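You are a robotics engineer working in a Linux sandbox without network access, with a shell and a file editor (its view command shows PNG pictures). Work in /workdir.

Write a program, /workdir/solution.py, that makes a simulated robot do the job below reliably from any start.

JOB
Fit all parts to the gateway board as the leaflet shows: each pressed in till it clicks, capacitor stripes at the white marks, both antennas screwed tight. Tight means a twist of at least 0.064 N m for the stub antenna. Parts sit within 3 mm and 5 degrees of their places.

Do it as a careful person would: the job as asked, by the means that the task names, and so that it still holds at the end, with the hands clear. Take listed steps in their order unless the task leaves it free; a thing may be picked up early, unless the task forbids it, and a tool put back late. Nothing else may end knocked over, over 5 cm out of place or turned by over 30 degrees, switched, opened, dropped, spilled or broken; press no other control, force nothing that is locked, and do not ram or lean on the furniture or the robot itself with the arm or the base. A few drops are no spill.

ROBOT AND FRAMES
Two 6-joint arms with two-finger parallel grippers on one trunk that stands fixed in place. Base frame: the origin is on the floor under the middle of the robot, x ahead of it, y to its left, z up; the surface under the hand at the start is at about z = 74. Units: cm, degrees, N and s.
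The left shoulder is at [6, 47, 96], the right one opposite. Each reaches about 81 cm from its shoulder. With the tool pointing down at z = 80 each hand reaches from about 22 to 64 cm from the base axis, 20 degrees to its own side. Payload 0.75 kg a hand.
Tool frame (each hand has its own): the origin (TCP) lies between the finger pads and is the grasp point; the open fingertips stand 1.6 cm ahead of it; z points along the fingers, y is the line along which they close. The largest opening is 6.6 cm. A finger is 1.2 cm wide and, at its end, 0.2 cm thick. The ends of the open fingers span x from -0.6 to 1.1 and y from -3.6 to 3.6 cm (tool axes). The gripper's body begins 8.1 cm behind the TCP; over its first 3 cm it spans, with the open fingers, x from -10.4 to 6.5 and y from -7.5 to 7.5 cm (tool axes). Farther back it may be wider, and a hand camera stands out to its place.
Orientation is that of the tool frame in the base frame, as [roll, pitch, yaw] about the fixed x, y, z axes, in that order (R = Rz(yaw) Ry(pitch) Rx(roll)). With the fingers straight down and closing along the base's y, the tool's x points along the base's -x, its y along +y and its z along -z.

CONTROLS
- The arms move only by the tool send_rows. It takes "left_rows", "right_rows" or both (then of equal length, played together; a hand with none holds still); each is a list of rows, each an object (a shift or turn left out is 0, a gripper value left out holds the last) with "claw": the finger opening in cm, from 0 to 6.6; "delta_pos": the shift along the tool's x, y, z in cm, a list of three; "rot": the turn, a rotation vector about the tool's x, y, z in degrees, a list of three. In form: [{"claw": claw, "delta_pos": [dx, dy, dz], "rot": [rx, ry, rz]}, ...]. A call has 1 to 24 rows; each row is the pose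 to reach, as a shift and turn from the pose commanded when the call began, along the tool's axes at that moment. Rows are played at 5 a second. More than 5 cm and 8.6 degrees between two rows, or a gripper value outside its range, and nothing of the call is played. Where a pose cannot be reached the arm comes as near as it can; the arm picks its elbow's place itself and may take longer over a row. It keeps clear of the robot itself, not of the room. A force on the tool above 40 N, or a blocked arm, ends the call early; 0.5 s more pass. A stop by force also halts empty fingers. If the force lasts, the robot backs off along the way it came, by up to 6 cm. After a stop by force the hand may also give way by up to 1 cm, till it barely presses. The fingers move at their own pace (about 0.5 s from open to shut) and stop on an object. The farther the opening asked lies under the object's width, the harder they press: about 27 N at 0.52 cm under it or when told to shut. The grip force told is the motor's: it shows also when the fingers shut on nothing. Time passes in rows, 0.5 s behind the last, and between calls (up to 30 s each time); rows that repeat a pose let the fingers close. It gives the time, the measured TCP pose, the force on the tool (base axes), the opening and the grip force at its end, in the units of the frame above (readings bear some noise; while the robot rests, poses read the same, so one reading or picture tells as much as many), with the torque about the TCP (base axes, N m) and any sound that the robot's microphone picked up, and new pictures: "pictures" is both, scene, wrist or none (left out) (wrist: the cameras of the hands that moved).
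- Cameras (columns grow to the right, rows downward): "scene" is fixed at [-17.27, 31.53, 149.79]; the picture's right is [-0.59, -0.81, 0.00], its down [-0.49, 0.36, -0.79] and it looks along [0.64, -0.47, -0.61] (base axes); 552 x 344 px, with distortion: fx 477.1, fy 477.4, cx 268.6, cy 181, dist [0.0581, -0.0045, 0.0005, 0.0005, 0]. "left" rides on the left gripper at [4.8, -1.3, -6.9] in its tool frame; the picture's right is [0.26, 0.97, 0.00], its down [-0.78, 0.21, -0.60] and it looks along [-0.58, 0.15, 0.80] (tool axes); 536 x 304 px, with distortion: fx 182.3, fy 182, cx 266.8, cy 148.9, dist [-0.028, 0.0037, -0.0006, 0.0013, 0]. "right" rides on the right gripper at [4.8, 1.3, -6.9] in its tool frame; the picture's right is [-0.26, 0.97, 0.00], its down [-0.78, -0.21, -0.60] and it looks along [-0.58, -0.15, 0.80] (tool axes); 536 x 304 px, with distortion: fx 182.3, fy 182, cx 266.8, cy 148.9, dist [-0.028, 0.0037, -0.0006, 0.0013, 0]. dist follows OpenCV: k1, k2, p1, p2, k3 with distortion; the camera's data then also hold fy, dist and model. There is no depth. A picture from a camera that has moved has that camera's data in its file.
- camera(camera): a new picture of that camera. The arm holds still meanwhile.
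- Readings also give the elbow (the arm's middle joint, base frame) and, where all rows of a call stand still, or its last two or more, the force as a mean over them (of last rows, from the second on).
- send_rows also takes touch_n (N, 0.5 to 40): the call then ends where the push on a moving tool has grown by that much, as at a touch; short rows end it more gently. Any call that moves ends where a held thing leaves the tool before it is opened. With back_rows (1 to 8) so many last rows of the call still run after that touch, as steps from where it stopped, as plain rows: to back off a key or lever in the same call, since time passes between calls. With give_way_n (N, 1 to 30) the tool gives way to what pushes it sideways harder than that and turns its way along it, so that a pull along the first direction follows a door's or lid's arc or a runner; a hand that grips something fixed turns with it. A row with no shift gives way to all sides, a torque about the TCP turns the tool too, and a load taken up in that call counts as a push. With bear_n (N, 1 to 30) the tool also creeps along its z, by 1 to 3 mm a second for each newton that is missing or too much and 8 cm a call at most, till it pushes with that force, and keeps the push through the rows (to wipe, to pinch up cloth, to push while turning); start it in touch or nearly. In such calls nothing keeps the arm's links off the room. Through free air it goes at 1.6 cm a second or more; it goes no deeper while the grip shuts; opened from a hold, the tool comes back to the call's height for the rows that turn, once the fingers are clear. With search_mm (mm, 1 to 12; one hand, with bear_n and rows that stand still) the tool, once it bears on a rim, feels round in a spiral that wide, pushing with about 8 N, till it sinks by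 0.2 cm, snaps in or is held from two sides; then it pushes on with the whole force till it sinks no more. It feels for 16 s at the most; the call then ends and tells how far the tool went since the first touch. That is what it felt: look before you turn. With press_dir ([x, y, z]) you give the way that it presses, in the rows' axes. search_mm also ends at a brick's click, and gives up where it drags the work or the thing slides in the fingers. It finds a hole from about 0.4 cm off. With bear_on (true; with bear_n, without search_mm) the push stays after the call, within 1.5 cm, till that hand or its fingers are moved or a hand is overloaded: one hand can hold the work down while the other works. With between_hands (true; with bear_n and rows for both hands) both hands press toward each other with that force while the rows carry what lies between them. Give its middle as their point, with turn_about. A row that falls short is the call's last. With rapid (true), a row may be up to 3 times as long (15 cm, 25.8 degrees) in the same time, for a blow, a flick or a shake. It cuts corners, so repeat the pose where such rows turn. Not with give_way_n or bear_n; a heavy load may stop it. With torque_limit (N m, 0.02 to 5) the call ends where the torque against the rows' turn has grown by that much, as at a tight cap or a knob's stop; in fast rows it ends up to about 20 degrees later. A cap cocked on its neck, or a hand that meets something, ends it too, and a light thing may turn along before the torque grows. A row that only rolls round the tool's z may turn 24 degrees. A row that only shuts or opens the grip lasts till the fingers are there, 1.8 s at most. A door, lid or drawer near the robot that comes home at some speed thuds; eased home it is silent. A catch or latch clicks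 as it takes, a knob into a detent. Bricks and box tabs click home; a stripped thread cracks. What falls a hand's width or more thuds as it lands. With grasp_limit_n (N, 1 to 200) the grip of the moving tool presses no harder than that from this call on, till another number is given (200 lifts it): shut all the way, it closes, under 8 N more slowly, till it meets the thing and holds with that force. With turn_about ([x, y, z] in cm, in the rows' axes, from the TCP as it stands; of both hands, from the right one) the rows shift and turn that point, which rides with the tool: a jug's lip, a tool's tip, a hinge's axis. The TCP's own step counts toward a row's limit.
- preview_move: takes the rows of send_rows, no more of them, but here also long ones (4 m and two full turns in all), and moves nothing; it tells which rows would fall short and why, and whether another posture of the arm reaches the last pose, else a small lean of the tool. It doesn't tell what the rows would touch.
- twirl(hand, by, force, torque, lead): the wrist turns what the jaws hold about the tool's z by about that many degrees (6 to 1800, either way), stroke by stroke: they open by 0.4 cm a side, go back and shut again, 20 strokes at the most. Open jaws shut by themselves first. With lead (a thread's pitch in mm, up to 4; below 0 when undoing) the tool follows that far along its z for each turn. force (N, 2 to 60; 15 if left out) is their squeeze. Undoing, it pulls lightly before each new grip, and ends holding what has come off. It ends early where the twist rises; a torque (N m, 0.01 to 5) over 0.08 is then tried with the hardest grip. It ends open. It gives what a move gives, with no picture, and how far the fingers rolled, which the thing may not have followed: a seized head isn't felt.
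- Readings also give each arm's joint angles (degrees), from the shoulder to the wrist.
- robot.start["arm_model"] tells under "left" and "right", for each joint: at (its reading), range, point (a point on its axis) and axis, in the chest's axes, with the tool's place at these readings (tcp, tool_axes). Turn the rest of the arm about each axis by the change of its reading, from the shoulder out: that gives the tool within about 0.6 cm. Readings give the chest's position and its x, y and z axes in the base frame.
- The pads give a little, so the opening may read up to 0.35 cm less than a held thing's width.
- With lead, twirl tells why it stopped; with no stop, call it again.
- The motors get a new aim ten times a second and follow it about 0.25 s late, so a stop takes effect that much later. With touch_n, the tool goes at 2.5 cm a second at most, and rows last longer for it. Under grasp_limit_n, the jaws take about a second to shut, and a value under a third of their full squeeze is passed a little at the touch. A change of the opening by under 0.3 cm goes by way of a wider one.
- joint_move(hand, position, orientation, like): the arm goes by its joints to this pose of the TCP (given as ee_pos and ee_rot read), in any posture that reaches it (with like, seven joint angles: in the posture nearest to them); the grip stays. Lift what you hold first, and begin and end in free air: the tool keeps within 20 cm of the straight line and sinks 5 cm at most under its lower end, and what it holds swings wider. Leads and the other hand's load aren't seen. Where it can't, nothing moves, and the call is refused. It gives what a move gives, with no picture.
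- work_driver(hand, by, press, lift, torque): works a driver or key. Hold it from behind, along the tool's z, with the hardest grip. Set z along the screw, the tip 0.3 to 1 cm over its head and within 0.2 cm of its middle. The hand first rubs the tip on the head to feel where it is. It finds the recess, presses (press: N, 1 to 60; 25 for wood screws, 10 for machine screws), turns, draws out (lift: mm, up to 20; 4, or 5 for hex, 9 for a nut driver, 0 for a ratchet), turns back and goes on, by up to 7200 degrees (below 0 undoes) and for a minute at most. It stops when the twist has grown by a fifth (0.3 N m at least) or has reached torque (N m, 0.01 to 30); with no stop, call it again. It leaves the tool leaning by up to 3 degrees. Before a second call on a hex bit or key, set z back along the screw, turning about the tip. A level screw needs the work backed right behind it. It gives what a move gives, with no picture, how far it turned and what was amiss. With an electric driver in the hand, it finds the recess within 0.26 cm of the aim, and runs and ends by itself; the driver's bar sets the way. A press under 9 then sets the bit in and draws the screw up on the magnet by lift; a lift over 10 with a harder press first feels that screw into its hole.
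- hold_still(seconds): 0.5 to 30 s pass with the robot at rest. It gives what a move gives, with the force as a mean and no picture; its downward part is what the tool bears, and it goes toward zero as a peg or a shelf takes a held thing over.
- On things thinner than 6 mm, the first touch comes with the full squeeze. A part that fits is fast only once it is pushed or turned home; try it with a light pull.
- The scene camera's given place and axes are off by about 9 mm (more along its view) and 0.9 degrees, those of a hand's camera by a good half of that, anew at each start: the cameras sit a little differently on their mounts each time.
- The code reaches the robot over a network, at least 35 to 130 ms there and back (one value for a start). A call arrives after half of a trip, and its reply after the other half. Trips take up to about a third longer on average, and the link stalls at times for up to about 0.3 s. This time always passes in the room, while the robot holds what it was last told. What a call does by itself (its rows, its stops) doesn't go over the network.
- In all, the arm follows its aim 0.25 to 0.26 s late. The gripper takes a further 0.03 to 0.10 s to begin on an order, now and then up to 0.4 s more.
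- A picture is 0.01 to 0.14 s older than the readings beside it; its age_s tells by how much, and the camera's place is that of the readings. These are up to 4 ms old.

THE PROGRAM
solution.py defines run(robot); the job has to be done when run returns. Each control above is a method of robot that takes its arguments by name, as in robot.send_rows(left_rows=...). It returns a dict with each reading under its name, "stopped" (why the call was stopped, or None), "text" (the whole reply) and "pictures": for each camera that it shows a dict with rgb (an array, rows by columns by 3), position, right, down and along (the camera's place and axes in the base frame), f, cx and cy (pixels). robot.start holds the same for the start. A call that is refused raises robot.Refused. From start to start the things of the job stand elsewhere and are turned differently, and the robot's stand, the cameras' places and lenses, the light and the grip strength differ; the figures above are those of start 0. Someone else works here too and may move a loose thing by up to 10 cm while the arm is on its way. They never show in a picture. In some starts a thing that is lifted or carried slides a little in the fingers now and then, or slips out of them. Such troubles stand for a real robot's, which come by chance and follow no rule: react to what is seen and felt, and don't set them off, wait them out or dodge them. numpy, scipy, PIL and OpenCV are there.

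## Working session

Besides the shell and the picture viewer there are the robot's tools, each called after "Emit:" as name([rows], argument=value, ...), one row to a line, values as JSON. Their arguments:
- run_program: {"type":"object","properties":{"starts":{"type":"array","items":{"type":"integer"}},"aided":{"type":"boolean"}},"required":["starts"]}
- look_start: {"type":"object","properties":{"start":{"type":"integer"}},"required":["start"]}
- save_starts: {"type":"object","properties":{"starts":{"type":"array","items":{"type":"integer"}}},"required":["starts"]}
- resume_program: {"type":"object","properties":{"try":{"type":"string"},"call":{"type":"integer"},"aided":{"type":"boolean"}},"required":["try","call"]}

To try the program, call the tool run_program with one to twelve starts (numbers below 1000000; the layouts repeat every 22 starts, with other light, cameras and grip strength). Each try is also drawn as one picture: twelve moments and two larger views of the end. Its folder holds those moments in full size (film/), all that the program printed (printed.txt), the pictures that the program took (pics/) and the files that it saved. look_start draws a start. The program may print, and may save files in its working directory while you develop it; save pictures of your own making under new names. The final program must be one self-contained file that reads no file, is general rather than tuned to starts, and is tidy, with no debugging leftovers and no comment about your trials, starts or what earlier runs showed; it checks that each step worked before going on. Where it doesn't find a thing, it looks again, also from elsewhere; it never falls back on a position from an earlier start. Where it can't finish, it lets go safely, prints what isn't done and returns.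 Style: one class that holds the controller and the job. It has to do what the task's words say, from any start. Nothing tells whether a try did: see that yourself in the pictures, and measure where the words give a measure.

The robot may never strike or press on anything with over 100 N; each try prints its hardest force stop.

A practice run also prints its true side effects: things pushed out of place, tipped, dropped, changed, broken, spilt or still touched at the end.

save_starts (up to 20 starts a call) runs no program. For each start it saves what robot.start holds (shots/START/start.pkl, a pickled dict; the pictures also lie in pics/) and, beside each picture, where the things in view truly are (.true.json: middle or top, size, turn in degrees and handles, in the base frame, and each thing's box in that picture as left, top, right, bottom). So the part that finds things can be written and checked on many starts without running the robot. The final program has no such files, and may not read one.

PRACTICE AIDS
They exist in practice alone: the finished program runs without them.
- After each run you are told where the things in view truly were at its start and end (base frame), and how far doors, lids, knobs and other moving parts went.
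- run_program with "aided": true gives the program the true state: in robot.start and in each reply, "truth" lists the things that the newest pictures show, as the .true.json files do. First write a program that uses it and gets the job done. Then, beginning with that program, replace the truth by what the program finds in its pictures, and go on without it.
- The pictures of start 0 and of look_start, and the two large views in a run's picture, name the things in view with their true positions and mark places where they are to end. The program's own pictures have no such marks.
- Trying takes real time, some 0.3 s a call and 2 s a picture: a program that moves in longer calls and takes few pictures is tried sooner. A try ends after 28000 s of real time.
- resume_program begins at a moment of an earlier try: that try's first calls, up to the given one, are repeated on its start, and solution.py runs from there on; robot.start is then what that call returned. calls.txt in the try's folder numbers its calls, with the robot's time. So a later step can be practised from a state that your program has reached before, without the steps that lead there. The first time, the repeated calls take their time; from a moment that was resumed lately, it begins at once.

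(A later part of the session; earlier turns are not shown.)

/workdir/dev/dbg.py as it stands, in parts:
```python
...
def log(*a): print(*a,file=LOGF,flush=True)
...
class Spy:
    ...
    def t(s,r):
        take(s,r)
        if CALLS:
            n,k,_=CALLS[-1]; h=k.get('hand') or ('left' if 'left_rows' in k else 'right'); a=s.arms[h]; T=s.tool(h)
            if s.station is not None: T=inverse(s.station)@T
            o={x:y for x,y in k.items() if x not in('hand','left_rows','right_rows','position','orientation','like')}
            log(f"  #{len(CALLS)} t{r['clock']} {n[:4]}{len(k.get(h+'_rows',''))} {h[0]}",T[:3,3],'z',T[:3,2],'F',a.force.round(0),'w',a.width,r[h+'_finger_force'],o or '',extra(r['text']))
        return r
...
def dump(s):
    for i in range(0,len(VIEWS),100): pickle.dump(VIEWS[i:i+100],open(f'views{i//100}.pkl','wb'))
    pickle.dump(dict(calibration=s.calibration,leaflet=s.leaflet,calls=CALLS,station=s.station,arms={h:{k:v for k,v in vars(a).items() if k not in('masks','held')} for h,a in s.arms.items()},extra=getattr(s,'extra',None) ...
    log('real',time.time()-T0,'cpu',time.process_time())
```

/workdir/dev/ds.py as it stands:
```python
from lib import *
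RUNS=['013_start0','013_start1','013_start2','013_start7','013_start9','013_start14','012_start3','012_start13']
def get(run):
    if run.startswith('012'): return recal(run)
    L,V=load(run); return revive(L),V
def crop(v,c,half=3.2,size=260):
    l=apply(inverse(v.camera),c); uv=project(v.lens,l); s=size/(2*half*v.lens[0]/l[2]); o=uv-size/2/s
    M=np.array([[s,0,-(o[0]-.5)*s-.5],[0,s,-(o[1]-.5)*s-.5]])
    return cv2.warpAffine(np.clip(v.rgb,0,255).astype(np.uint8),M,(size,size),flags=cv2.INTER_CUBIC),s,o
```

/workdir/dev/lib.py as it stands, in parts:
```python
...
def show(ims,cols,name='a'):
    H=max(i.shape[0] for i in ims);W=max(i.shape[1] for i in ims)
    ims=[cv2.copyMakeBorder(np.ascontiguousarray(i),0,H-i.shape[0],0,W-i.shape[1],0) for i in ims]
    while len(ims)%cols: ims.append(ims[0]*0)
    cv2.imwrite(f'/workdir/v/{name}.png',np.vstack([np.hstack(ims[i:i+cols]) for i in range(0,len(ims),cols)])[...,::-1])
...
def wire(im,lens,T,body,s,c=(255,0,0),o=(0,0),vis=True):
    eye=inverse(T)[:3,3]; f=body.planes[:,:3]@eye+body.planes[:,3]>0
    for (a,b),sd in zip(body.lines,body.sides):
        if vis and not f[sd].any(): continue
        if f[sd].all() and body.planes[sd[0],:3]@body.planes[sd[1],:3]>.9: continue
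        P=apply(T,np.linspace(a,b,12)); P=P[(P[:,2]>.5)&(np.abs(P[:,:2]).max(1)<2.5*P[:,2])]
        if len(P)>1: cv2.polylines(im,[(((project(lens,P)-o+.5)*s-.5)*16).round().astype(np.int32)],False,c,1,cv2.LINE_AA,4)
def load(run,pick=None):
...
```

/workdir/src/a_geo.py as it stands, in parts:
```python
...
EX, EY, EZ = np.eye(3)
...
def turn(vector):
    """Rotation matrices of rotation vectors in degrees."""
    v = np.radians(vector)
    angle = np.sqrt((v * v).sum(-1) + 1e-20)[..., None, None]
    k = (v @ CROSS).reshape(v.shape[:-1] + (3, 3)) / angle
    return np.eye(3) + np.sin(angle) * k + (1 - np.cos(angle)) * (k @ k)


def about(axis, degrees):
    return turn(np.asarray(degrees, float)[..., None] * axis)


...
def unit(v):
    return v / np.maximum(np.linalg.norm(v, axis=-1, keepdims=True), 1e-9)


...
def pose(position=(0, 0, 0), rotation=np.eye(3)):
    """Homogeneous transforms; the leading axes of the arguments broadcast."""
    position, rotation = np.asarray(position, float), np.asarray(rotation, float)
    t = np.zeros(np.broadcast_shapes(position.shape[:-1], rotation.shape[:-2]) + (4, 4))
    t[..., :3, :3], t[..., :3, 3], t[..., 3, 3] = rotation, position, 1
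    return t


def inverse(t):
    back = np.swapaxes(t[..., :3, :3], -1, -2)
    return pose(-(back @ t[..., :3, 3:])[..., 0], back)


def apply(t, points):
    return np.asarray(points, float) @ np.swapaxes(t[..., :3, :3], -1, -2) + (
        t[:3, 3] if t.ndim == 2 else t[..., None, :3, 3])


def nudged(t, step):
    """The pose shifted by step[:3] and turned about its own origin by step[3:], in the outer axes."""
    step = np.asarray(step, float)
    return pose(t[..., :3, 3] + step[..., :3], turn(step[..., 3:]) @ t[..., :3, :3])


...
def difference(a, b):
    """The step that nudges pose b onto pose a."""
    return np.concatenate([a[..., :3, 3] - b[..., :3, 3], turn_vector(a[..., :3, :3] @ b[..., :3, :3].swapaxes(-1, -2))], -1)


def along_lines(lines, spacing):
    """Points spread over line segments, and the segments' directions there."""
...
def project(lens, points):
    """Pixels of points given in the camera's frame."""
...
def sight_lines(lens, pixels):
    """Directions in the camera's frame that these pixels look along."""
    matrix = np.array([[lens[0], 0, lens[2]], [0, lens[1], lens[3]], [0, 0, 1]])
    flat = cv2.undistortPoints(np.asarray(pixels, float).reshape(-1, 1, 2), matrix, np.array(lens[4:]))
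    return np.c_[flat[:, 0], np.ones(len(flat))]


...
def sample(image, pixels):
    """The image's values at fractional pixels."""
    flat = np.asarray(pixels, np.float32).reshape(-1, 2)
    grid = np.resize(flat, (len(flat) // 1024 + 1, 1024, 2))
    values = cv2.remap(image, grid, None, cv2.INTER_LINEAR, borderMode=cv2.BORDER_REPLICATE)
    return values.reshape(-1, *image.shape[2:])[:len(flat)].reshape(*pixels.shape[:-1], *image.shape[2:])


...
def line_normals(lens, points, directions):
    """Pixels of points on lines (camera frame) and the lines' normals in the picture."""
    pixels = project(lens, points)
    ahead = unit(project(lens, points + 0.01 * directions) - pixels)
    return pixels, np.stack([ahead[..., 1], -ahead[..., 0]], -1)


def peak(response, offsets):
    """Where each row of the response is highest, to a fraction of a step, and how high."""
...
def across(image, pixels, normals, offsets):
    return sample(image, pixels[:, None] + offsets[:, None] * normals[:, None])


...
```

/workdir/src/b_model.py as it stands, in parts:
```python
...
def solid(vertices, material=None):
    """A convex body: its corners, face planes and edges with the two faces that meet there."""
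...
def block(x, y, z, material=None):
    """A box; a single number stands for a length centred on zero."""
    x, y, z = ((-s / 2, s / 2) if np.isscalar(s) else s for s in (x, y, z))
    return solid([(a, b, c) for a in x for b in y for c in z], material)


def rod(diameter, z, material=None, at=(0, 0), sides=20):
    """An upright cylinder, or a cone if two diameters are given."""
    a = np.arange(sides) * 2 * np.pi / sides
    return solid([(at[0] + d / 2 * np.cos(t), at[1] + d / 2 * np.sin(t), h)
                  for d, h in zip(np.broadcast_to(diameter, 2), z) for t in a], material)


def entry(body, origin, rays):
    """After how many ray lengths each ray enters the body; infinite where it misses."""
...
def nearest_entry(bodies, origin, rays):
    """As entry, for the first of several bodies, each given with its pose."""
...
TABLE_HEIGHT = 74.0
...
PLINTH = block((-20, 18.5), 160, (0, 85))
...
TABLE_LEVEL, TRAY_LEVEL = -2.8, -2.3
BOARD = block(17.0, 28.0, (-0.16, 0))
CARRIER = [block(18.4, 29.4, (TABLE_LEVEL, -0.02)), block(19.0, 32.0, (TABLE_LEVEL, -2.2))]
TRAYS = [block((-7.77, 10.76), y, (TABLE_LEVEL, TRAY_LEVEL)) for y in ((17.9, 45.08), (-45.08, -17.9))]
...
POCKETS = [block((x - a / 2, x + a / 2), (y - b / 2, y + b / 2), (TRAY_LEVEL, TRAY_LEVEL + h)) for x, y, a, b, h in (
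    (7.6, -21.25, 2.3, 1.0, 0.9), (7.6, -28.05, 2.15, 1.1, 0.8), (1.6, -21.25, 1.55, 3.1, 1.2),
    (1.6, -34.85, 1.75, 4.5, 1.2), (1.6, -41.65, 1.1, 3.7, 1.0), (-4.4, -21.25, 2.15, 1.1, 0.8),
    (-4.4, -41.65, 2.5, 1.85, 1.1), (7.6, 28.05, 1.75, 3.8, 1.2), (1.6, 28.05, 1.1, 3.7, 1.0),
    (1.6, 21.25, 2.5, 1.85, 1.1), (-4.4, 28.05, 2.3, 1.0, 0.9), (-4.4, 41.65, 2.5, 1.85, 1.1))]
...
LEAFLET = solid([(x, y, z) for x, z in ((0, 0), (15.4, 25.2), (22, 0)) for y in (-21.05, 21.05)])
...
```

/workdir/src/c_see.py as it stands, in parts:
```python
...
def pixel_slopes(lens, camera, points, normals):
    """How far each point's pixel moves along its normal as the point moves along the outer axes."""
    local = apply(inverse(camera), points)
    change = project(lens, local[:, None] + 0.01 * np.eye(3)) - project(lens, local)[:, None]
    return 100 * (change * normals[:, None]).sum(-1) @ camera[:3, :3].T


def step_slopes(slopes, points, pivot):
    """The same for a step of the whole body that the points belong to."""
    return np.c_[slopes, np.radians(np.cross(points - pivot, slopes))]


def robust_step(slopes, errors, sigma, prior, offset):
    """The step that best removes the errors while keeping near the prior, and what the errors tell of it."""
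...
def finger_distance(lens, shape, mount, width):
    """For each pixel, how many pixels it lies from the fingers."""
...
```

```bash
cd /workdir/dev; cat > t24.py <<'E'
from ds import *
for r in RUNS:
    s,V=get(r); o={'left':[],'right':[]}
    for v in V:
        vv,u=np.mgrid[0:304:6,0:536:6]; px=np.stack([u,vv],-1).reshape(-1,2).astype(float)
        cam=inverse(s.station)@v.camera; rays=sight_lines(v.lens,px)@cam[:3,:3].T; t=(TABLE_LEVEL-cam[2,3])/np.minimum(rays[:,2],-1e-3); P=cam[:3,3]+t[:,None]*rays
        free=(sample(v.finger_distance,px)>5); c=sample(v.rgb,px)
        mat=free&(P[:,0]>-26)&(P[:,0]<18)&(np.abs(P[:,1])<60)&np.isinf(nearest_entry([(b,np.eye(4)) for b in CARRIER+TRAYS],cam[:3,3],rays))
        tray=free&np.isfinite(nearest_entry([(b,np.eye(4)) for b in TRAYS],cam[:3,3],rays))
        if mat.sum()>200 and tray.sum()>200: o[v.hand].append(np.r_[np.median(c[mat],0),np.median(c[tray],0)])
    for h in o:
        a=np.array(o[h]); a=a[np.argsort(a[:,1])]
        print(r,h,len(a),*[a[i].astype(int) for i in (0,len(a)//2,-1)],'R/G',(a[:,0]/a[:,1]).mean().round(3),(a[:,0]/a[:,1]).std().round(3),'B/G',(a[:,2]/a[:,1]).mean().round(3),(a[:,2]/a[:,1]).std().round(3))
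E
python t24.py
```

```text
013_start0 left 8 [139 173 198 219 187 198] [164 194 220 222 187 200] [176 208 234 254 221 235] R/G 0.836 0.016 B/G 1.132 0.011
013_start0 right 35 [ 96 122 153 234 199 210] [157 184 209 227 192 203] [191 221 243 238 197 210] R/G 0.834 0.024 B/G 1.142 0.032
013_start1 left 12 [135 165 182 207 188 194] [159 190 209 232 200 207] [181 211 228 238 217 223] R/G 0.84 0.015 B/G 1.095 0.008
013_start1 right 40 [110 130 145 207 166 166] [152 177 191 211 168 171] [193 217 231 226 171 172] R/G 0.869 0.018 B/G 1.084 0.012
013_start2 left 16 [129 155 179 199 153 164] [156 179 198 210 165 174] [175 199 220 245 203 212] R/G 0.856 0.017 B/G 1.12 0.018
013_start2 right 41 [117 146 178 247 212 223] [169 200 226 254 211 226] [206 242 255 254 216 233] R/G 0.838 0.022 B/G 1.138 0.032
013_start7 left 13 [134 164 187 206 173 184] [154 186 212 229 187 200] [172 203 226 212 166 181] R/G 0.838 0.017 B/G 1.129 0.011
013_start7 right 37 [ 97 122 146 247 201 209] [149 178 200 241 193 202] [165 196 218 235 194 201] R/G 0.829 0.02 B/G 1.123 0.026
013_start9 left 11 [143 177 213 251 218 237] [181 206 233 223 186 204] [197 228 254 254 214 237] R/G 0.862 0.019 B/G 1.14 0.024
013_start9 right 34 [130 159 190 235 195 208] [174 195 214 219 182 194] [188 214 236 255 224 238] R/G 0.873 0.02 B/G 1.117 0.023
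013_start14 left 23 [115 147 168 199 153 162] [154 182 203 244 207 215] [179 207 225 227 192 199] R/G 0.839 0.024 B/G 1.11 0.02
013_start14 right 25 [138 165 185 217 185 190] [156 183 201 208 167 174] [176 205 224 238 197 205] R/G 0.853 0.016 B/G 1.098 0.014
012_start3 left 17 [158 187 211 252 194 202] [181 213 237 255 217 226] [201 232 254 255 232 241] R/G 0.855 0.014 B/G 1.115 0.011
012_start3 right 37 [119 145 168 210 160 164] [146 172 190 227 180 183] [182 208 227 254 204 208] R/G 0.848 0.017 B/G 1.108 0.021
012_start13 left 10 [137 152 172 190 136 142] [173 190 206 249 209 213] [188 203 218 243 196 201] R/G 0.915 0.009 B/G 1.085 0.017
012_start13 right 35 [115 138 165 237 202 210] [163 190 215 235 191 202] [206 230 249 254 219 228] R/G 0.875 0.018 B/G 1.112 0.022
```

```bash
cd /workdir; cat > src/b_parts.py <<'E'


# ---------------------------------------------------------------- the parts
# Each part's frame has the station's axes when the part is seated, and its origin at the part's lowest end.

# Per material: its colour in shade and in full light, and how far it strays from the line between them.
COLOURS = {
    "mat": ((45, 60, 80), (205, 230, 250), 9), "tray": ((95, 55, 60), (255, 225, 235), 10),
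    "orange": ((130, 60, 15), (255, 195, 90), 16), "red": ((120, 15, 20), (235, 70, 70), 14),
    "blue": ((15, 55, 120), (70, 160, 240), 12), "navy": ((25, 25, 70), (60, 90, 175), 10),
    "green": ((15, 60, 20), (140, 230, 130), 14), "white": ((130, 130, 128), (255, 255, 255), 7),
    "black": ((5, 5, 5), (50, 50, 52), 8), "gold": ((70, 60, 15), (240, 220, 130), 14),
    "purple": ((60, 25, 90), (150, 80, 180), 12)}
MATERIALS = [*COLOURS, "mirror"]


def even_directions(count):
    height, around = 1 - (2 * np.arange(count) + 1) / count, np.arange(count) * np.pi * (3 - np.sqrt(5))
    return np.c_[np.sqrt(1 - height ** 2)[:, None] * np.c_[np.cos(around), np.sin(around)], height]


DIRECTIONS = even_directions(120)


def first_piece(pieces, origin, rays):
    """The number of the piece that each ray meets first (-1 for none), and after how many ray lengths."""
    depths = np.array([entry(piece, origin, rays) for piece in pieces])
    return np.where(np.isfinite(depths.min(0)), depths.argmin(0), -1), depths.min(0)


def surface_samples(pieces, count):
    """Points over the coloured pieces, with the area that each stands for and the directions it is seen from."""
    rng = np.random.default_rng(0)
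    sides = [np.cross(*(piece.triangles[:, i] - piece.triangles[:, 0] for i in (1, 2))) / 2 for piece in pieces]
    areas = [np.linalg.norm(side, axis=1) * (piece.material != "mirror") for side, piece in zip(sides, pieces)]
    shares = np.array([area.sum() ** 0.75 for area in areas])
    points, normals, materials = [], [], []
    for piece, area, n in zip(pieces, areas, np.ceil(count * shares / shares.sum()).astype(int)):
        corners = piece.triangles[np.searchsorted(np.cumsum(area), (np.arange(n) + 0.5) / n * area.sum())]
        s, t = np.sqrt((np.arange(n) * 0.7549 + rng.random()) % 1), (np.arange(n) * 0.5698 + rng.random()) % 1
        spots = (np.c_[1 - s, s * (1 - t), s * t][..., None] * corners).sum(1)
        face = (spots @ piece.planes[:, :3].T + piece.planes[:, 3]).argmax(1)
        points.append(spots)
        normals.append(piece.planes[face, :3] * area.sum() / max(n, 1))
        materials += [MATERIALS.index(piece.material)] * n
    points, normals = np.concatenate(points), np.concatenate(normals)
    seen = np.array([first_piece(pieces, 100 * d, points - 100 * d)[1] > 0.9999 for d in DIRECTIONS])
    facing = DIRECTIONS @ unit(normals).T > 0
    kept = (seen & facing).any(0)
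    return Record(points=points[kept], normals=normals[kept], materials=np.array(materials)[kept],
                  seen=(seen | ~facing)[:, kept])


def edge_samples(pieces):
    """Points along the pieces' edges, with their directions, the normals of the two faces and the piece's number."""
    rows = []
    for number, piece in enumerate(pieces):
        if np.sort(np.ptp(piece.vertices, axis=0))[1] > 0.2:
            for line, sides in zip(piece.lines, piece.sides):
                if np.linalg.norm(line[1] - line[0]) > 0.14:
                    rows += [(*found, piece.planes[sides, :3], number) for found in zip(*along_lines([line], 0.25))]
    return Record(**dict(zip(("points", "directions", "normals", "pieces"), map(np.array, zip(*rows)))))


def model(name, sockets, colour, pieces, bulk, symmetry, **more):
    """A kind of part: its visible pieces, the plain bodies that enclose it and how often it repeats in a turn."""
    corners = np.concatenate([piece.vertices for piece in pieces])
    return Record(name=name, sockets=sockets, colour=colour, pieces=pieces, bulk=bulk, hull=solid(corners),
                  height=corners[:, 2].max(), symmetry=about(EZ, np.arange(0, 360, 360 // symmetry)),
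                  materials=np.array([MATERIALS.index(piece.material) for piece in pieces] + [-1]),
                  samples=surface_samples(pieces, 260), edges=edge_samples(pieces), **more)


def shield_can(name, socket, x, y):
    pieces = [block(x, y, (0, 1.19), "mirror"), block(x - 0.04, y - 0.04, (1.19, 1.2), "white")]
    return model(name, [socket], "white", pieces, [block(x, y, (0, 1.2))], 4 if x == y else 2)


def heat_sink():
    fins = [block(2.6, (y - 0.06, y + 0.06), (0.25, 2.0), "black") for y in np.linspace(-1.2, 1.2, 7)]
    return model("heat sink", ["U1", "U2"], "black", [block(2.6, 4.4, (0, 0.25), "black")] + fins,
                 [block(2.6, 2.52, (0, 2.0)), block(2.6, 4.4, (0, 0.25))], 2)


def fuse(colour, socket):
    pieces = [block(1.75, 0.44, (0.65, 1.72), colour), block(1.9, 0.56, (1.72, 1.9), colour)]
    pieces += [block(x, 0.08, (0, 0.65), "white") for x in ((-0.72, -0.2), (0.2, 0.72))]
    return model(colour + " fuse", [socket], colour, pieces, [block(1.85, 0.5, (0.65, 1.9)), block(1.44, 0.08, (0, 0.65))], 2)


def terminal_plug(ways, socket):
    bulk = [block((-0.7, 0.7), 0.762 * ways, (0.9, 2.5), "green"), block((-0.3, 0.6), 0.762 * ways - 0.2, (0, 0.9), "green")]
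    pieces = list(bulk)
    for y in 0.762 * (np.arange(ways) - (ways - 1) / 2):
        pieces += [block((-0.71, -0.7), (y - 0.22, y + 0.22), (1.25, 1.75), "black"),
                   rod(0.45, (2.5, 2.51), "white", (0.1, y), 8)]
    return model("%d-way plug" % ways, [socket], "green", pieces, bulk, 1)


def relay():
    pieces = [block(2.4, 1.6, (1.05, 3.4), "orange"), block(2.4, 1.6, (0.8, 1.05), "black")]
    pieces += [block(x, (y - 0.04, y + 0.04), (0, 0.8), "gold") for x in ((-0.85, -0.3), (0.3, 0.85)) for y in (-0.4, 0.4)]
    return model("relay", ["K1", "K2", "K3"], "orange", pieces, [block(2.4, 1.6, (0.8, 3.4)), block(1.7, 0.88, (0, 0.8))], 2)


def capacitor():
    arc = np.radians(np.linspace(-25, 25, 4))
    stripe = solid([(-1.115 * np.cos(a), 1.115 * np.sin(a), z) for a in arc for z in (0.55, 3.61)], "white")
    pieces = [rod(2.2, (0.55, 3.6), "navy"), stripe, rod(1.7, (3.6, 3.61), "mirror")]
    pieces += [rod(0.15, (0, 0.55), "white", (x, 0), 5) for x in (-0.5, 0.5)]
    return model("capacitor", ["C1", "C2"], "navy", pieces, [rod(2.2, (0.55, 3.6)), block(1.15, 0.15, (0, 0.55))], 1)


def radio_card(colour, socket, key):
    pieces = [block(1.2, 3.4, (0.7, 3.49), "white"), block(1.0, 3.1, (3.49, 3.5), colour)]
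    pieces += [block(0.16, y, (0, 0.7), "gold") for y in ((-1.4, key - 0.25), (key + 0.25, 1.4))]
    pieces += [block((-0.61, -0.6), 1.9, (1.35, 2.0), "mirror"), block((-0.61, -0.6), 2.3, (2.35, 2.8), "mirror")]
    return model(colour + " radio card", [socket], "white", pieces, [block(1.2, 3.4, (0.7, 3.5)), block(0.16, 2.8, (0, 0.7))], 1)


def antenna():
    pieces = [rod((1.15, 0.9), (1.0, 5.8), "black", sides=12), rod(1.4, (0, 1.0), "black", sides=12)]
    return model("antenna", ["ANT1", "ANT2"], "black", pieces, pieces, 12)


# The leaflet's steps, in order.
STEPS = ([shield_can("medium can", "SH1", 2.9, 3.7), shield_can("small can", "SH2", 2.7, 2.7),
          shield_can("long can", "SH3", 2.5, 4.9)], [heat_sink()], [fuse("red", "F1"), fuse("blue", "F2")],
         [terminal_plug(3, "J1"), terminal_plug(4, "J2"), terminal_plug(5, "J3")], [relay()], [capacitor()],
         [radio_card("orange", "M1", 0.5), radio_card("purple", "M2", -0.5)], [antenna()])
MODELS = [kind for step in STEPS for kind in step]
E
cat > src/d_fit.py <<'E'


# ---------------------------------------------------------------- finding the parts in pictures

def colour_table():
    """For each colour, in steps of four, how likely each material is."""
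    rgb = (4 * np.mgrid[0:64, 0:64, 0:64].reshape(3, -1).T + 1.5).astype(np.float32)
    odds = []
    for shade, light, spread in COLOURS.values():
        way = np.float32(light) - np.float32(shade)
        along = (rgb - np.float32(shade)) @ way / (way @ way)
        aside = np.square(rgb - np.float32(shade) - along[:, None] * way).sum(1) / spread ** 2
        beyond = np.square(along - np.clip(along, 0, 1)) * (way @ way) / 20 ** 2
        odds.append((1 + (aside + beyond) / 4) ** -3 / spread ** 2)
    odds = np.stack(odds, 1)
    return (odds / odds.sum(1, keepdims=True)).reshape(64, 64, 64, -1).astype(np.float16)


COLOUR_TABLE = colour_table()


def materials_in(rgb):
    index = np.clip(rgb / 4, 0, 63).astype(np.uint8)
    return COLOUR_TABLE[index[..., 0], index[..., 1], index[..., 2]].astype(np.float32)


def patch_of(view, middle, radius):
    """The piece of a view round a point, with each pixel's evidence for each material; None if it is out of sight."""
    local = apply(inverse(view.camera), middle)
    if local[2] < 2 or np.abs(local[:2]).max() > 2 * local[2]:
        return None
    half = 1.1 * radius * view.lens[0] * np.linalg.norm(local) / local[2] ** 2 + 4
    u0, v0 = np.maximum(project(view.lens, local) - half, 0).astype(int)
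    u1, v1 = np.maximum(project(view.lens, local) + half, 0).astype(int)
    rgb = view.rgb[v0:v1, u0:u1].astype(np.float32) * view.gains
    if min(rgb.shape[:2]) < 10:
        return None
    free = view.finger_distance[v0:v1, u0:u1] > 1.5
    free[[0, -1]], free[:, [0, -1]] = False, False
    chances = materials_in(rgb)
    evidence = 1.3 * chances - 0.3 - 0.7 * chances[..., :2].sum(-1, keepdims=True)
    doubtful = (view.scenery[v0:v1, u0:u1, None] >> np.arange(len(COLOURS))) & 1 > 0
    evidence = np.where(doubtful, np.minimum(evidence, 0), evidence) * free[..., None]
    lens = (*view.lens[:2], view.lens[2] - u0, view.lens[3] - v0, *view.lens[4:])
    v, u = np.mgrid[0:rgb.shape[0], 0:rgb.shape[1]]
    return Record(view=view, window=np.s_[v0:v1, u0:u1], rgb=rgb, lens=lens, camera=view.camera, free=free,
                  evidence=np.dstack([evidence, 0 * free]).astype(np.float32), blurred={},
                  rays=sight_lines(lens, np.stack([u, v], -1)).reshape(*u.shape, 3),
                  scale=view.lens[0] / np.linalg.norm(local))


def rough_scores(kind, places, patches, blur):
    """How well the colours bear out each pose of a part, in square cm; the evidence is blurred by that many cm."""
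    total, samples = 0, kind.samples
    for patch in patches:
        rows = patch.rgb.shape[0]
        if blur not in patch.blurred:
            soft = cv2.GaussianBlur(patch.evidence, (0, 0), max(blur * patch.scale, 0.5)) * patch.free[..., None]
            patch.blurred[blur] = np.concatenate(soft.transpose(2, 0, 1))
        local = (inverse(patch.camera) @ places).astype(np.float32)
        pixels = project(patch.lens, apply(local, samples.points))
        pixels[..., 1] = np.clip(pixels[..., 1], 0, rows - 1) + rows * samples.materials
        eyes = inverse(local)[:, :3, 3] - kind.height / 2 * EZ
        facing = np.maximum(unit(eyes) @ samples.normals.T, 0) * samples.seen[(eyes @ DIRECTIONS.T).argmax(1)]
        size = (patch.lens[0] / patch.scale) ** 2 / (eyes ** 2).sum(1)
        total = total + size * (facing * sample(patch.blurred[blur], pixels)).sum(1)
    return total


def drawn(kind, place, patch):
    """The material that each pixel of a patch shows if the part lies there; -1 beside the part."""
    eye = inverse(place) @ patch.camera
    rays = patch.rays @ eye[:3, :3].T
    inside = np.isfinite(entry(kind.hull, eye[:3, 3], rays))
    picture = np.full(inside.shape, -1)
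    picture[inside] = kind.materials[first_piece(kind.pieces, eye[:3, 3], rays[inside])[0]]
    return picture


def fine_score(kind, place, patches):
    """The evidence for a pose, pixel by pixel, and the most that it could be (square cm)."""
    score = most = 0
    for patch in patches:
        picture = drawn(kind, place, patch)
        score += np.take_along_axis(patch.evidence, picture[..., None], 2).sum() / patch.scale ** 2
        most += ((picture >= 0) & (picture < len(COLOURS)) & patch.free).sum() / patch.scale ** 2
    return score, most


def middle_of(kind, place):
    return apply(place, kind.height / 2 * EZ)


def moved(kind, places, steps):
    """Poses of a part nudged about its middle."""
    return nudged(places @ pose(kind.height / 2 * EZ), steps) @ pose(-kind.height / 2 * EZ)


def find_edges(kind, place, patch, reach):
    """Where the part's visible edges lie in a patch: points, their normals in the picture and the offsets found."""
    edges, eye = kind.edges, inverse(place) @ patch.camera
    facing = (unit(eye[:3, 3] - edges.points)[:, None] * edges.normals).sum(-1)
    rim = facing.prod(1) < 0
    crease = (facing.min(1) > 0.25) & (edges.normals.prod(1).sum(1) < 0.5) & (reach < 3)
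    keep = np.nonzero(rim | crease)[0]
    keep = keep[first_piece(kind.pieces, eye[:3, 3], edges.points[keep] - eye[:3, 3])[1] > 0.997]
    local = inverse(eye)
    pixels, normals = line_normals(patch.lens, apply(local, edges.points[keep]), edges.directions[keep] @ local[:3, :3].T)
    beside = pixels + np.array([-1.2, 1.2])[:, None, None] * normals
    rays = sight_lines(patch.lens, np.r_[beside.reshape(-1, 2), [[0, 0]]])[:-1] @ eye[:3, :3].T
    first, second = kind.materials[first_piece(kind.pieces, eye[:3, 3], rays)[0]].reshape(2, -1)
    offsets = np.arange(-reach, reach + 0.01, 0.5)
    if reach >= 3:
        rise = across(patch.evidence, pixels, normals, offsets + 1.0) - across(patch.evidence, pixels, normals, offsets - 1.0)
        rows = np.arange(len(keep))
        response, least = rise[rows, :, second] - rise[rows, :, first], 0.5
    else:
        rise = across(patch.rgb, pixels, normals, offsets + 0.75) - across(patch.rgb, pixels, normals, offsets - 0.75)
        response, least = np.linalg.norm(rise, axis=-1), 14
    errors, strength = peak(response, offsets)
    free = sample(patch.free.astype(np.float32), pixels + np.array([-2.0, 2.0])[:, None, None] * normals).min(0) > 0.99
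    clear = (strength > least) & free & ((first != second) | crease[keep])
    return apply(place, edges.points[keep][clear]), normals[clear], errors[clear], np.where(first != second, 1, 0.4)[clear], keep[clear]


def fit_edges(kind, place, patches, prior=None, start=None, reaches=(4, 3, 2, 1.5, 1.5)):
    """Refines a part's pose by its edges, near a start pose of which the prior tells how well it is known."""
    start = place if start is None else start
    prior = np.diag(1 / np.square([0.5] * 3 + [10] * 3)) if prior is None else prior
    lift = pose(kind.height / 2 * EZ)
    for reach in reaches:
        slopes, errors = [], []
        for patch in patches:
            points, normals, found, trust, _ = find_edges(kind, place, patch, reach)
            along = pixel_slopes(patch.lens, patch.camera, points, normals)
            slopes.append(step_slopes(along, points, middle_of(kind, place)) * trust[:, None])
            errors.append(found * trust)
        step, information, _ = robust_step(np.concatenate(slopes), np.concatenate(errors), 0.15 + reach / 7, 4 * prior,
                                           difference(place @ lift, start @ lift))
        place = moved(kind, place, step)
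    return place, information / 4


def search_part(kind, middle, patches, rng):
    """The poses near a point that the colours bear out best."""
    flat = np.array([np.eye(3), *(about(axis, a) for axis in (EX, EY) for a in (90, -90))])
    leaning = np.array([about(axis, a) for axis in (EX, EY) for a in (45, -45)])
    turns = (about(EZ, np.arange(0, 360, 15))[:, None] @ np.r_[flat, flat, leaning]).reshape(-1, 3, 3)
    colour = kind.samples.points[kind.samples.materials == MATERIALS.index(kind.colour)].mean(0)
    places = pose(middle - turns @ colour + rng.normal(0, 0.25, (len(turns), 3)), turns)
    for blur, shift, swing in ((0.3, 0.3, 8), (0.3, 0.2, 6), (0.12, 0.15, 5), (0.12, 0.1, 4), (0.12, 0.06, 3), (0.12, 0, 0)):
        best = places[np.argsort(-rough_scores(kind, places, patches, blur))[:30]]
        steps = rng.normal(0, [shift] * 3 + [swing] * 3, (9, 30, 6))
        places = np.r_[best, moved(kind, best, steps).reshape(-1, 4, 4)]
    return best
E
cat > dev/t25.py <<'E'
from ds import *
t=time.time(); print([(k.name,len(k.samples.points),len(k.edges.points)) for k in MODELS], time.process_time())
E
cd dev; time python t25.py
```

```text
[('medium can', 131, 232), ('small can', 131, 196), ('long can', 131, 256), ('heat sink', 251, 592), ('red fuse', 224, 136), ('blue fuse', 224, 136), ('3-way plug', 204, 244), ('4-way plug', 203, 300), ('5-way plug', 202, 356), ('relay', 210, 248), ('capacitor', 208, 382), ('orange radio card', 207, 344), ('purple radio card', 208, 344), ('antenna', 239, 324)] 2.898000275
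real	0m3.360s
user	0m2.496s
sys	0m0.581s
```

```bash
cd /workdir; cat >> src/d_fit.py <<'E'


def twins_of(kind, place):
    """Kinds and poses that look much like this one."""
    turns = [np.eye(3), *about(np.eye(3), [180] * 3)]
    if kind.name == "capacitor":
        turns = [flip @ roll for flip in turns[:2] for roll in about(EZ, np.arange(0, 360, 15))]
    elif kind.name in ("relay", "3-way plug") or "card" in kind.name:
        axis = EY if kind.name == "relay" else EX
        turns += [quarter @ t for quarter in about(axis, [90]) for t in turns]
    lift = pose(kind.height / 2 * EZ)
    alike = [other for other in MODELS if other is kind or "card" in other.name and "card" in kind.name]
    return [(other, place @ lift @ pose(rotation=t) @ inverse(lift)) for other in alike for t in turns]


def scenery_of(view, station, leaflet):
    """For each pixel, a bit for each material that the fixed things there can look like."""
    v, u = np.mgrid[0:view.rgb.shape[0]:4, 0:view.rgb.shape[1]:4]
    rays = sight_lines(view.lens, np.stack([u, v], -1) + 1.5) @ view.camera[:3, :3].T
    eye = view.camera[:3, 3]
    ground = apply(inverse(station), eye + rays * ((TABLE_HEIGHT - eye[2]) / np.minimum(rays[:, 2], -1e-3))[:, None])
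    away = (np.abs(ground[:, :2] - (9.5, 0)) > (37, 64)).any(1)
    away |= np.isfinite(nearest_entry([(PLINTH, np.eye(4)), (LEAFLET, leaflet)], eye, rays))
    bits = np.zeros(view.rgb.shape[:2], np.uint16)
    for where, materials in ((away, list(COLOURS)[2:]),
                             (np.isfinite(nearest_entry([(b, station) for b in CARRIER], eye, rays)), ("black", "white", "gold")),
                             (np.isfinite(nearest_entry([(BOARD, station)], eye, rays)), ("green",))):
        wide = cv2.resize(cv2.dilate(where.reshape(u.shape).astype(np.uint8), np.ones((3, 3))), bits.shape[::-1])
        bits |= wide * np.uint16(sum(1 << MATERIALS.index(m) for m in materials))
    return bits
E
cat >> dev/ds.py <<'E'
NAME={'medium shield can':['medium can'],'small shield can':['small can'],'long shield can':['long can'],'heat sink':['heat sink'],'blade fuse':['red fuse','blue fuse'],'three-way terminal plug':['3-way plug'],'four-way terminal plug':['4-way plug'],'five-way terminal plug':['5-way plug'],'plug-in relay':['relay'],'capacitor':['capacitor'],'radio card':['orange radio card','purple radio card'],'antenna':['antenna']}
KIND={k.name:k for k in MODELS}
def prep(s,V):
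    m={'left':[],'right':[]}
    for v in V:
        v.scenery=scenery_of(v,s.station,s.leaflet)
        c=v.rgb[::4,::4][(v.scenery[::4,::4]==0)&(v.finger_distance[::4,::4]>5)]; c=c[(c[:,2]>1.15*c[:,0])&(c[:,1]>1.05*c[:,0])]
        if len(c)>500: m[v.hand].append(np.median(c,0)/np.median(c[:,1]))
    for v in V: v.gains=(np.array([.85,1,1.12])/np.median(m[v.hand],0)).astype(np.float32); v.rgb=v.rgb.astype(np.uint8)
def draw(p,kind,place,size=260,c=(255,255,0)):
    mid=middle_of(kind,place); v=p.view; half=np.ptp(kind.hull.vertices,axis=0).max()*.8
    im,s,o=crop(v,mid,half,size)
    for b in kind.pieces: wire(im,v.lens,inverse(v.camera)@place,b,s,c,o)
    return im
E
cat > dev/t26.py <<'E'
from ds import *
import sys
FITS=[]; rng=np.random.default_rng(0)
for r in RUNS[int(sys.argv[1])::2]:
    s,V=get(r); prep(s,V); C=[v for v in V if not isinstance(v.tag,str)]
    for a,b in zip(C[::2],C[1::2]):
        assert a.tag[0]==b.tag[0]
        n,c=a.tag; t0=time.process_time(); P=[p for p in (patch_of(v,c,4.2) for v in (a,b)) if p]
        res=[]
        for kn in NAME[n]:
            k=KIND[kn]; best=search_part(k,c,P,rng)[0]; best=search_part(k,apply(best,k.samples.points[k.samples.materials==MATERIALS.index(k.colour)].mean(0)),P,rng)[0]
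            tw=twins_of(k,best); sc=[rough_scores(kk,pl[None],P,0)[0] for kk,pl in tw]
            for i in np.argsort(sc)[::-1][:3]:
                kk,pl=tw[i]; pl,inf=fit_edges(kk,pl,P); res.append((*fine_score(kk,pl,P),kk.name,pl))
        sc,most,kn,pl=max(res,key=lambda x:x[0])
        for p in P: p.view=Record(rgb=p.view.rgb,lens=p.view.lens,camera=p.view.camera,gains=p.view.gains,finger_distance=p.view.finger_distance,scenery=p.view.scenery)
        FITS.append(dict(run=r,kind=kn,place=pl,score=sc,most=most,c=c,views=[p.view for p in P],t=time.process_time()-t0))
        for v in FITS[-1]['views']:
            m=np.zeros(v.rgb.shape[:2],bool); m[patch_of(v,c,5).window]=True; v.rgb=cv2.imencode('.png',v.rgb*m[...,None])[1]; v.scenery=cv2.imencode('.png',v.scenery)[1]; v.finger_distance=cv2.imencode('.png',np.clip(v.finger_distance,0,255).astype(np.uint8))[1]
pickle.dump(FITS,open(f'fits{sys.argv[1]}.pkl','wb'))
print(np.mean([f['t'] for f in FITS]))
E
cat >> dev/ds.py <<'E'
def fits():
    F=pickle.load(open('/workdir/dev/fits0.pkl','rb'))+pickle.load(open('/workdir/dev/fits1.pkl','rb'))
    for f in F:
        for v in f['views']: v.rgb,v.scenery,v.finger_distance=(cv2.imdecode(x,-1) for x in (v.rgb,v.scenery,v.finger_distance))
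        f['P']=[patch_of(v,f['c'],4.2) for v in f['views']]
    return F
def sheet(F,name,size=200):
    ims=[]
    for f in F:
        for p in (f['P']*2)[:2]:
            im=draw(p,KIND[f['kind']],f['place'],size); cv2.putText(im,'%s %.2f'%(f['run'][-2:],f['score']/max(f['most'],.01)),(2,12),0,.45,(255,255,255)); ims.append(im)
    show(ims,8,name)
E
cd dev; (python t26.py 0 & python t26.py 1; wait); cat > t27.py <<'E'
from ds import *
import sys
F=fits()
for k in KIND: print(k,np.sort([f['score']/max(f['most'],.01) for f in F if f['kind']==k]).round(2))
for n,a in zip('abc',sys.argv[1:]): sheet([f for f in F if a in f['kind']][:20],n)
E
python t27.py plug fuse relay
```

```text
0.5232926863150684
0.5307712444399997
medium can [-0.95  0.2   0.21  0.35  0.4   0.5   0.57  0.78]
small can [0.28 0.44 0.51 0.51 0.51 0.56 0.67 0.84]
long can [0.03 0.25 0.47 0.7  0.75 0.77 0.83 0.86]
heat sink [0.   0.17 0.22 0.25 0.25 0.25 0.45 0.57 0.57 0.61 0.63 0.64 0.65 0.67 0.7  0.72]
red fuse [0.22 0.23 0.28 0.28 0.47 0.56 0.58 0.58]
blue fuse [-0.63  0.08  0.13  0.31  0.33  0.39  0.59  0.63]
3-way plug [0.18 0.3  0.47 0.52 0.59 0.6  0.65 0.85]
4-way plug [-0.14  0.33  0.38  0.41  0.55  0.67  0.77  0.89]
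5-way plug [0.16 0.4  0.4  0.45 0.63 0.64 0.67 0.68]
relay [0.02 0.08 0.11 0.14 0.17 0.17 0.18 0.22 0.23 0.27 0.27 0.27 0.28 0.29 0.39 0.4  0.42 0.44 0.45 0.46 0.52 0.59 0.67 0.67]
capacitor [-0.4  -0.33 -0.25 -0.14 -0.13 -0.11 -0.08 -0.08 -0.07  0.03  0.13  0.22  0.24  0.24  0.3   0.39]
orange radio card [-0.47  0.18  0.32  0.34  0.35  0.38  0.5 ]
purple radio card [0.18 0.34 0.43 0.64 0.64]
antenna [0.18 0.27 0.29 0.36 0.38 0.38 0.39 0.39 0.41 0.42 0.44 0.62 0.63 0.63 0.64 0.74]
```

View /workdir/v/a.png

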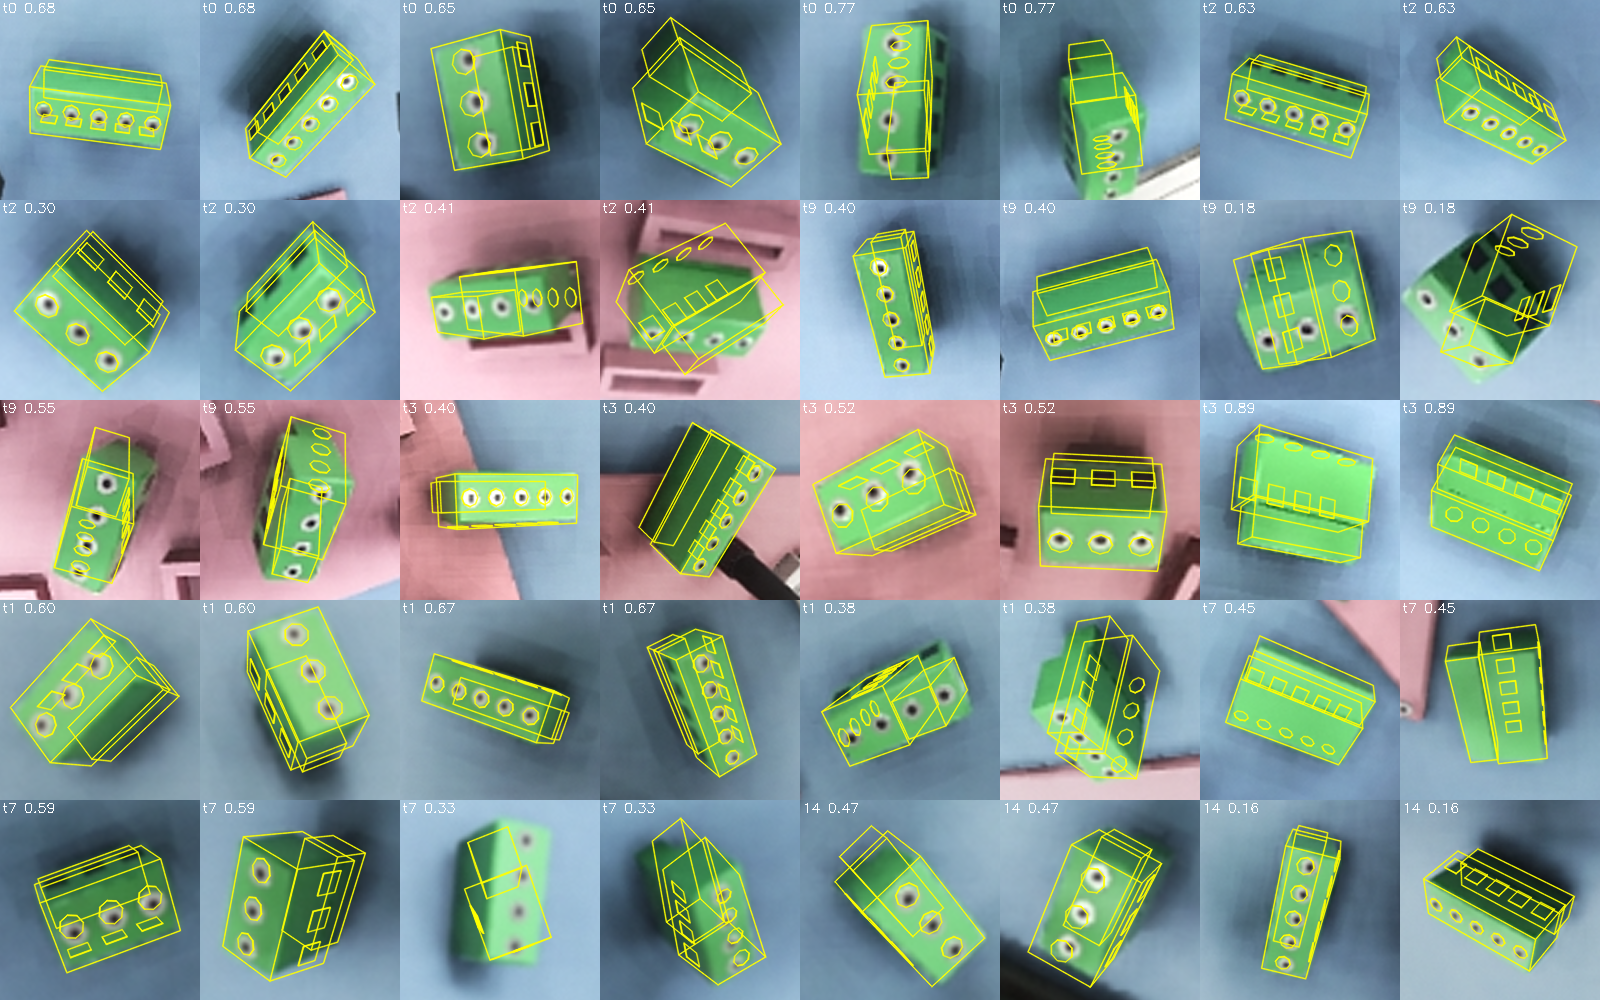

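View /workdir/v/c.png

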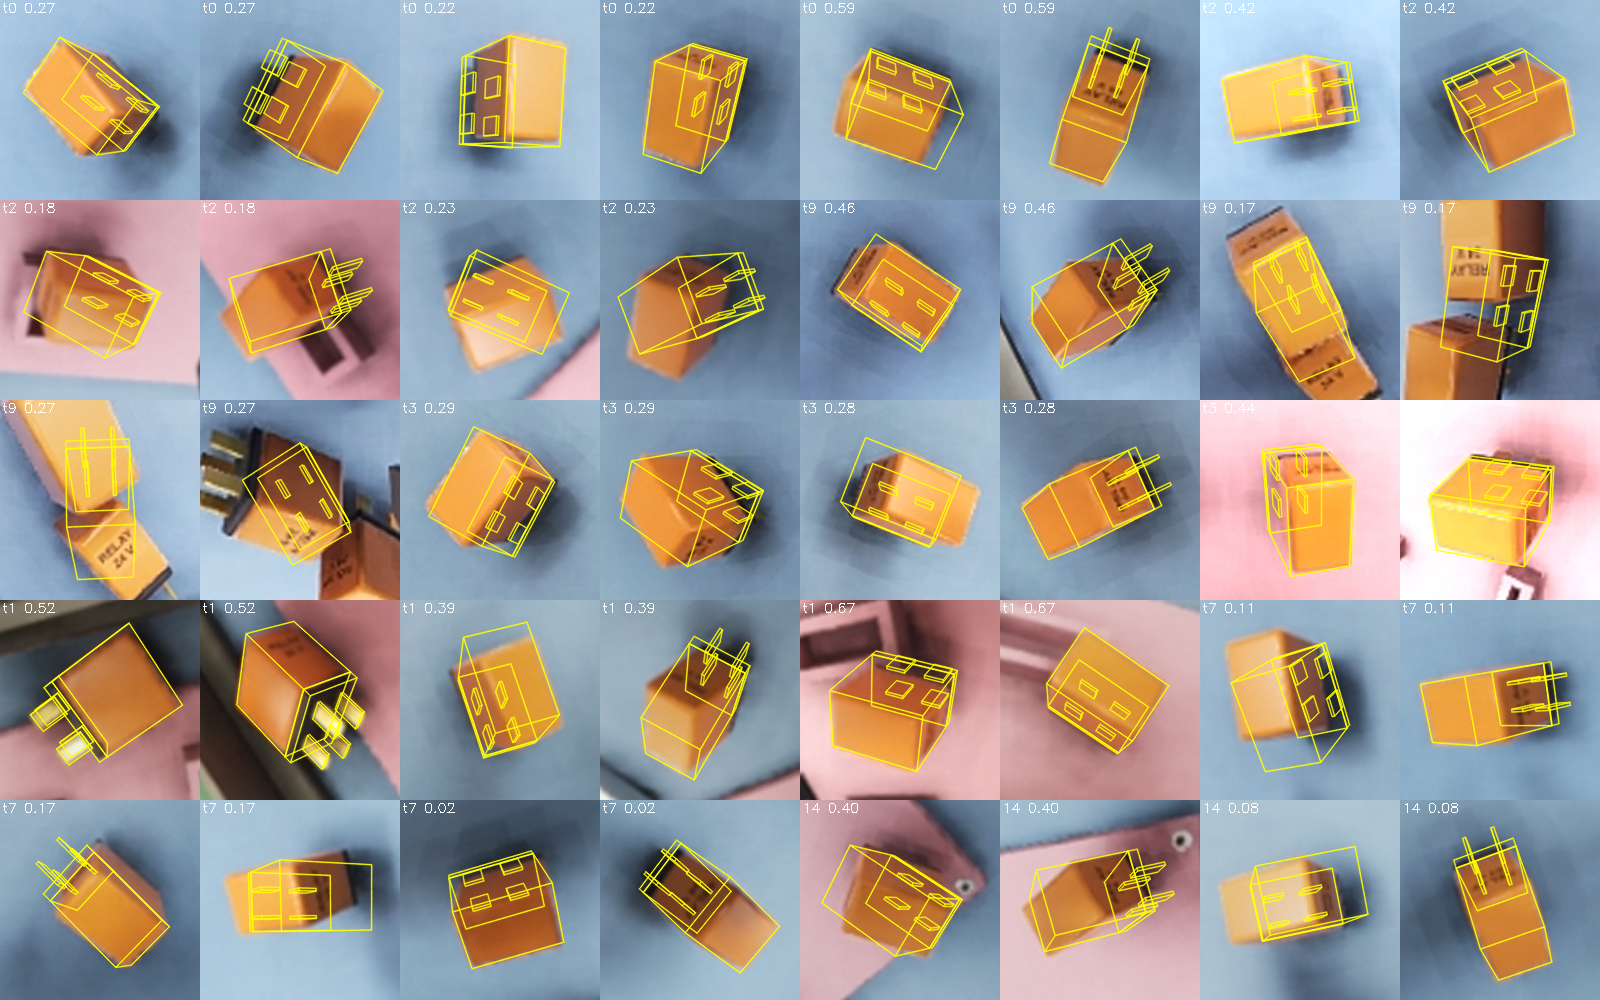

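```bash
cd /workdir/dev; cat > t28.py <<'E'
from ds import *
F=fits(); S={m:[] for m in COLOURS}
for f in F:
    k=KIND[f['kind']]
    for p in f['P']:
        d=drawn(k,f['place'],p); rgb=p.rgb; hsv=cv2.cvtColor(np.clip(rgb,0,255).astype(np.float32)/255,cv2.COLOR_RGB2HSV); H,Sa,Va=hsv[...,0],hsv[...,1],hsv[...,2]
        rule={'orange':(H>8)&(H<55)&(Sa>.3),'red':((H<12)|(H>345))&(Sa>.5),'blue':(H>195)&(H<230)&(Sa>.5),'navy':(H>212)&(H<270)&(Sa>.45),'green':(H>85)&(H<160),'white':(Sa<.14)&(Va>.4),'black':Va<.25}[k.colour]
        near=cv2.dilate((d>=0).astype(np.uint8),np.ones((7,7)))>0
        S[k.colour].append(rgb[(cv2.erode(rule.astype(np.uint8),np.ones((3,3)))>0)&(d==MATERIALS.index(k.colour))&p.free])
pickle.dump(S,open('cols0.pkl','wb'))
# background
B={'mat':[],'tray':[]}
for r in RUNS:
    s,V=get(r); prep(s,V); known={}
    for v in V:
        for t in v.truth: known[(t['name'],tuple(t['centre']))]=t
    for v in V[14::2]:
        vv,u=np.mgrid[0:304:3,0:536:3]; px=np.stack([u,vv],-1).reshape(-1,2); c=v.rgb[::3,::3].reshape(-1,3)*v.gains
        cam=inverse(s.station)@v.camera; rays=sight_lines(v.lens,px)@cam[:3,:3].T
        free=(v.finger_distance[::3,::3].ravel()>5)&(v.scenery[::3,::3].ravel()==0)
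        tr=np.isfinite(nearest_entry([(b,np.eye(4)) for b in TRAYS+POCKETS],cam[:3,3],rays)).reshape(u.shape).astype(np.uint8)
        hsv=cv2.cvtColor(np.clip(c,0,255).astype(np.float32)[None]/255,cv2.COLOR_RGB2HSV)[0]; H,Sa,Va=hsv.T
        ob=np.zeros(len(px),bool); R=unit(sight_lines(v.lens,px)@v.camera[:3,:3].T)
        for t in list(known.values())+[dict(centre=apply(s.station,[-4.4,y,z]),size=[2]) for y in (21.25,-34.85) for z in (-1,1,3)]:
            e=np.array(t['centre'])-v.camera[:3,3]; ob|=np.linalg.norm(e-(R@e)[:,None]*R,axis=1)<max(t['size'])*.6+.9
        dark=ob&(H>190)&(H<222)&(Sa<.5)&(Sa>.18)&(Va<.5)&(Va>.15)
        B['mat'].append(c[free&(~ob|dark)&(cv2.dilate(tr,np.ones((3,3))).ravel()==0)][::7]); B['tray'].append(c[free&~ob&(cv2.erode(tr,np.ones((3,3))).ravel()>0)][::3])
S.update(B); S={k:np.concatenate(v) for k,v in S.items() if v}; pickle.dump(S,open('cols0.pkl','wb'))
E
python t28.py; cat > t29.py <<'E'
from lib import *
import sys
S=pickle.load(open(sys.argv[1],'rb')); print({k:len(v) for k,v in S.items()})
ims=[]; rng=np.random.default_rng(0)
col=dict(mat=(120,200,255),tray=(255,150,200),orange=(255,140,0),red=(255,0,0),blue=(0,255,255),navy=(60,60,255),green=(0,255,0),white=(255,255,255),black=(130,130,130),gold=(255,255,0),purple=(200,0,255))
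for lo,hi in ((0,35),(35,60),(60,90),(90,125),(125,170),(170,300)):
    im=np.zeros((520,520,3),np.uint8)
    for k,c in S.items():
        c=c[(c.mean(1)>=lo)&(c.mean(1)<hi)]; c=c[rng.permutation(len(c))[:2500]]; L=np.log(c+25+rng.random(c.shape)-.5); a=(L[:,0]-L[:,2])/1.414; b=(L[:,0]+L[:,2]-2*L[:,1])/2.449
        im[np.clip(260-b*200,0,519).astype(int),np.clip(260+a*200,0,519).astype(int)]=col[k]
    cv2.putText(im,f'{lo}-{hi}',(5,15),0,.5,(255,255,255)); ims.append(im)
show(ims,3)
E
python t29.py cols0.pkl
```

```text
{'mat': 99014, 'tray': 84400, 'orange': 55299, 'red': 4751, 'blue': 3909, 'navy': 16917, 'green': 55610, 'white': 101545, 'black': 75327}
```

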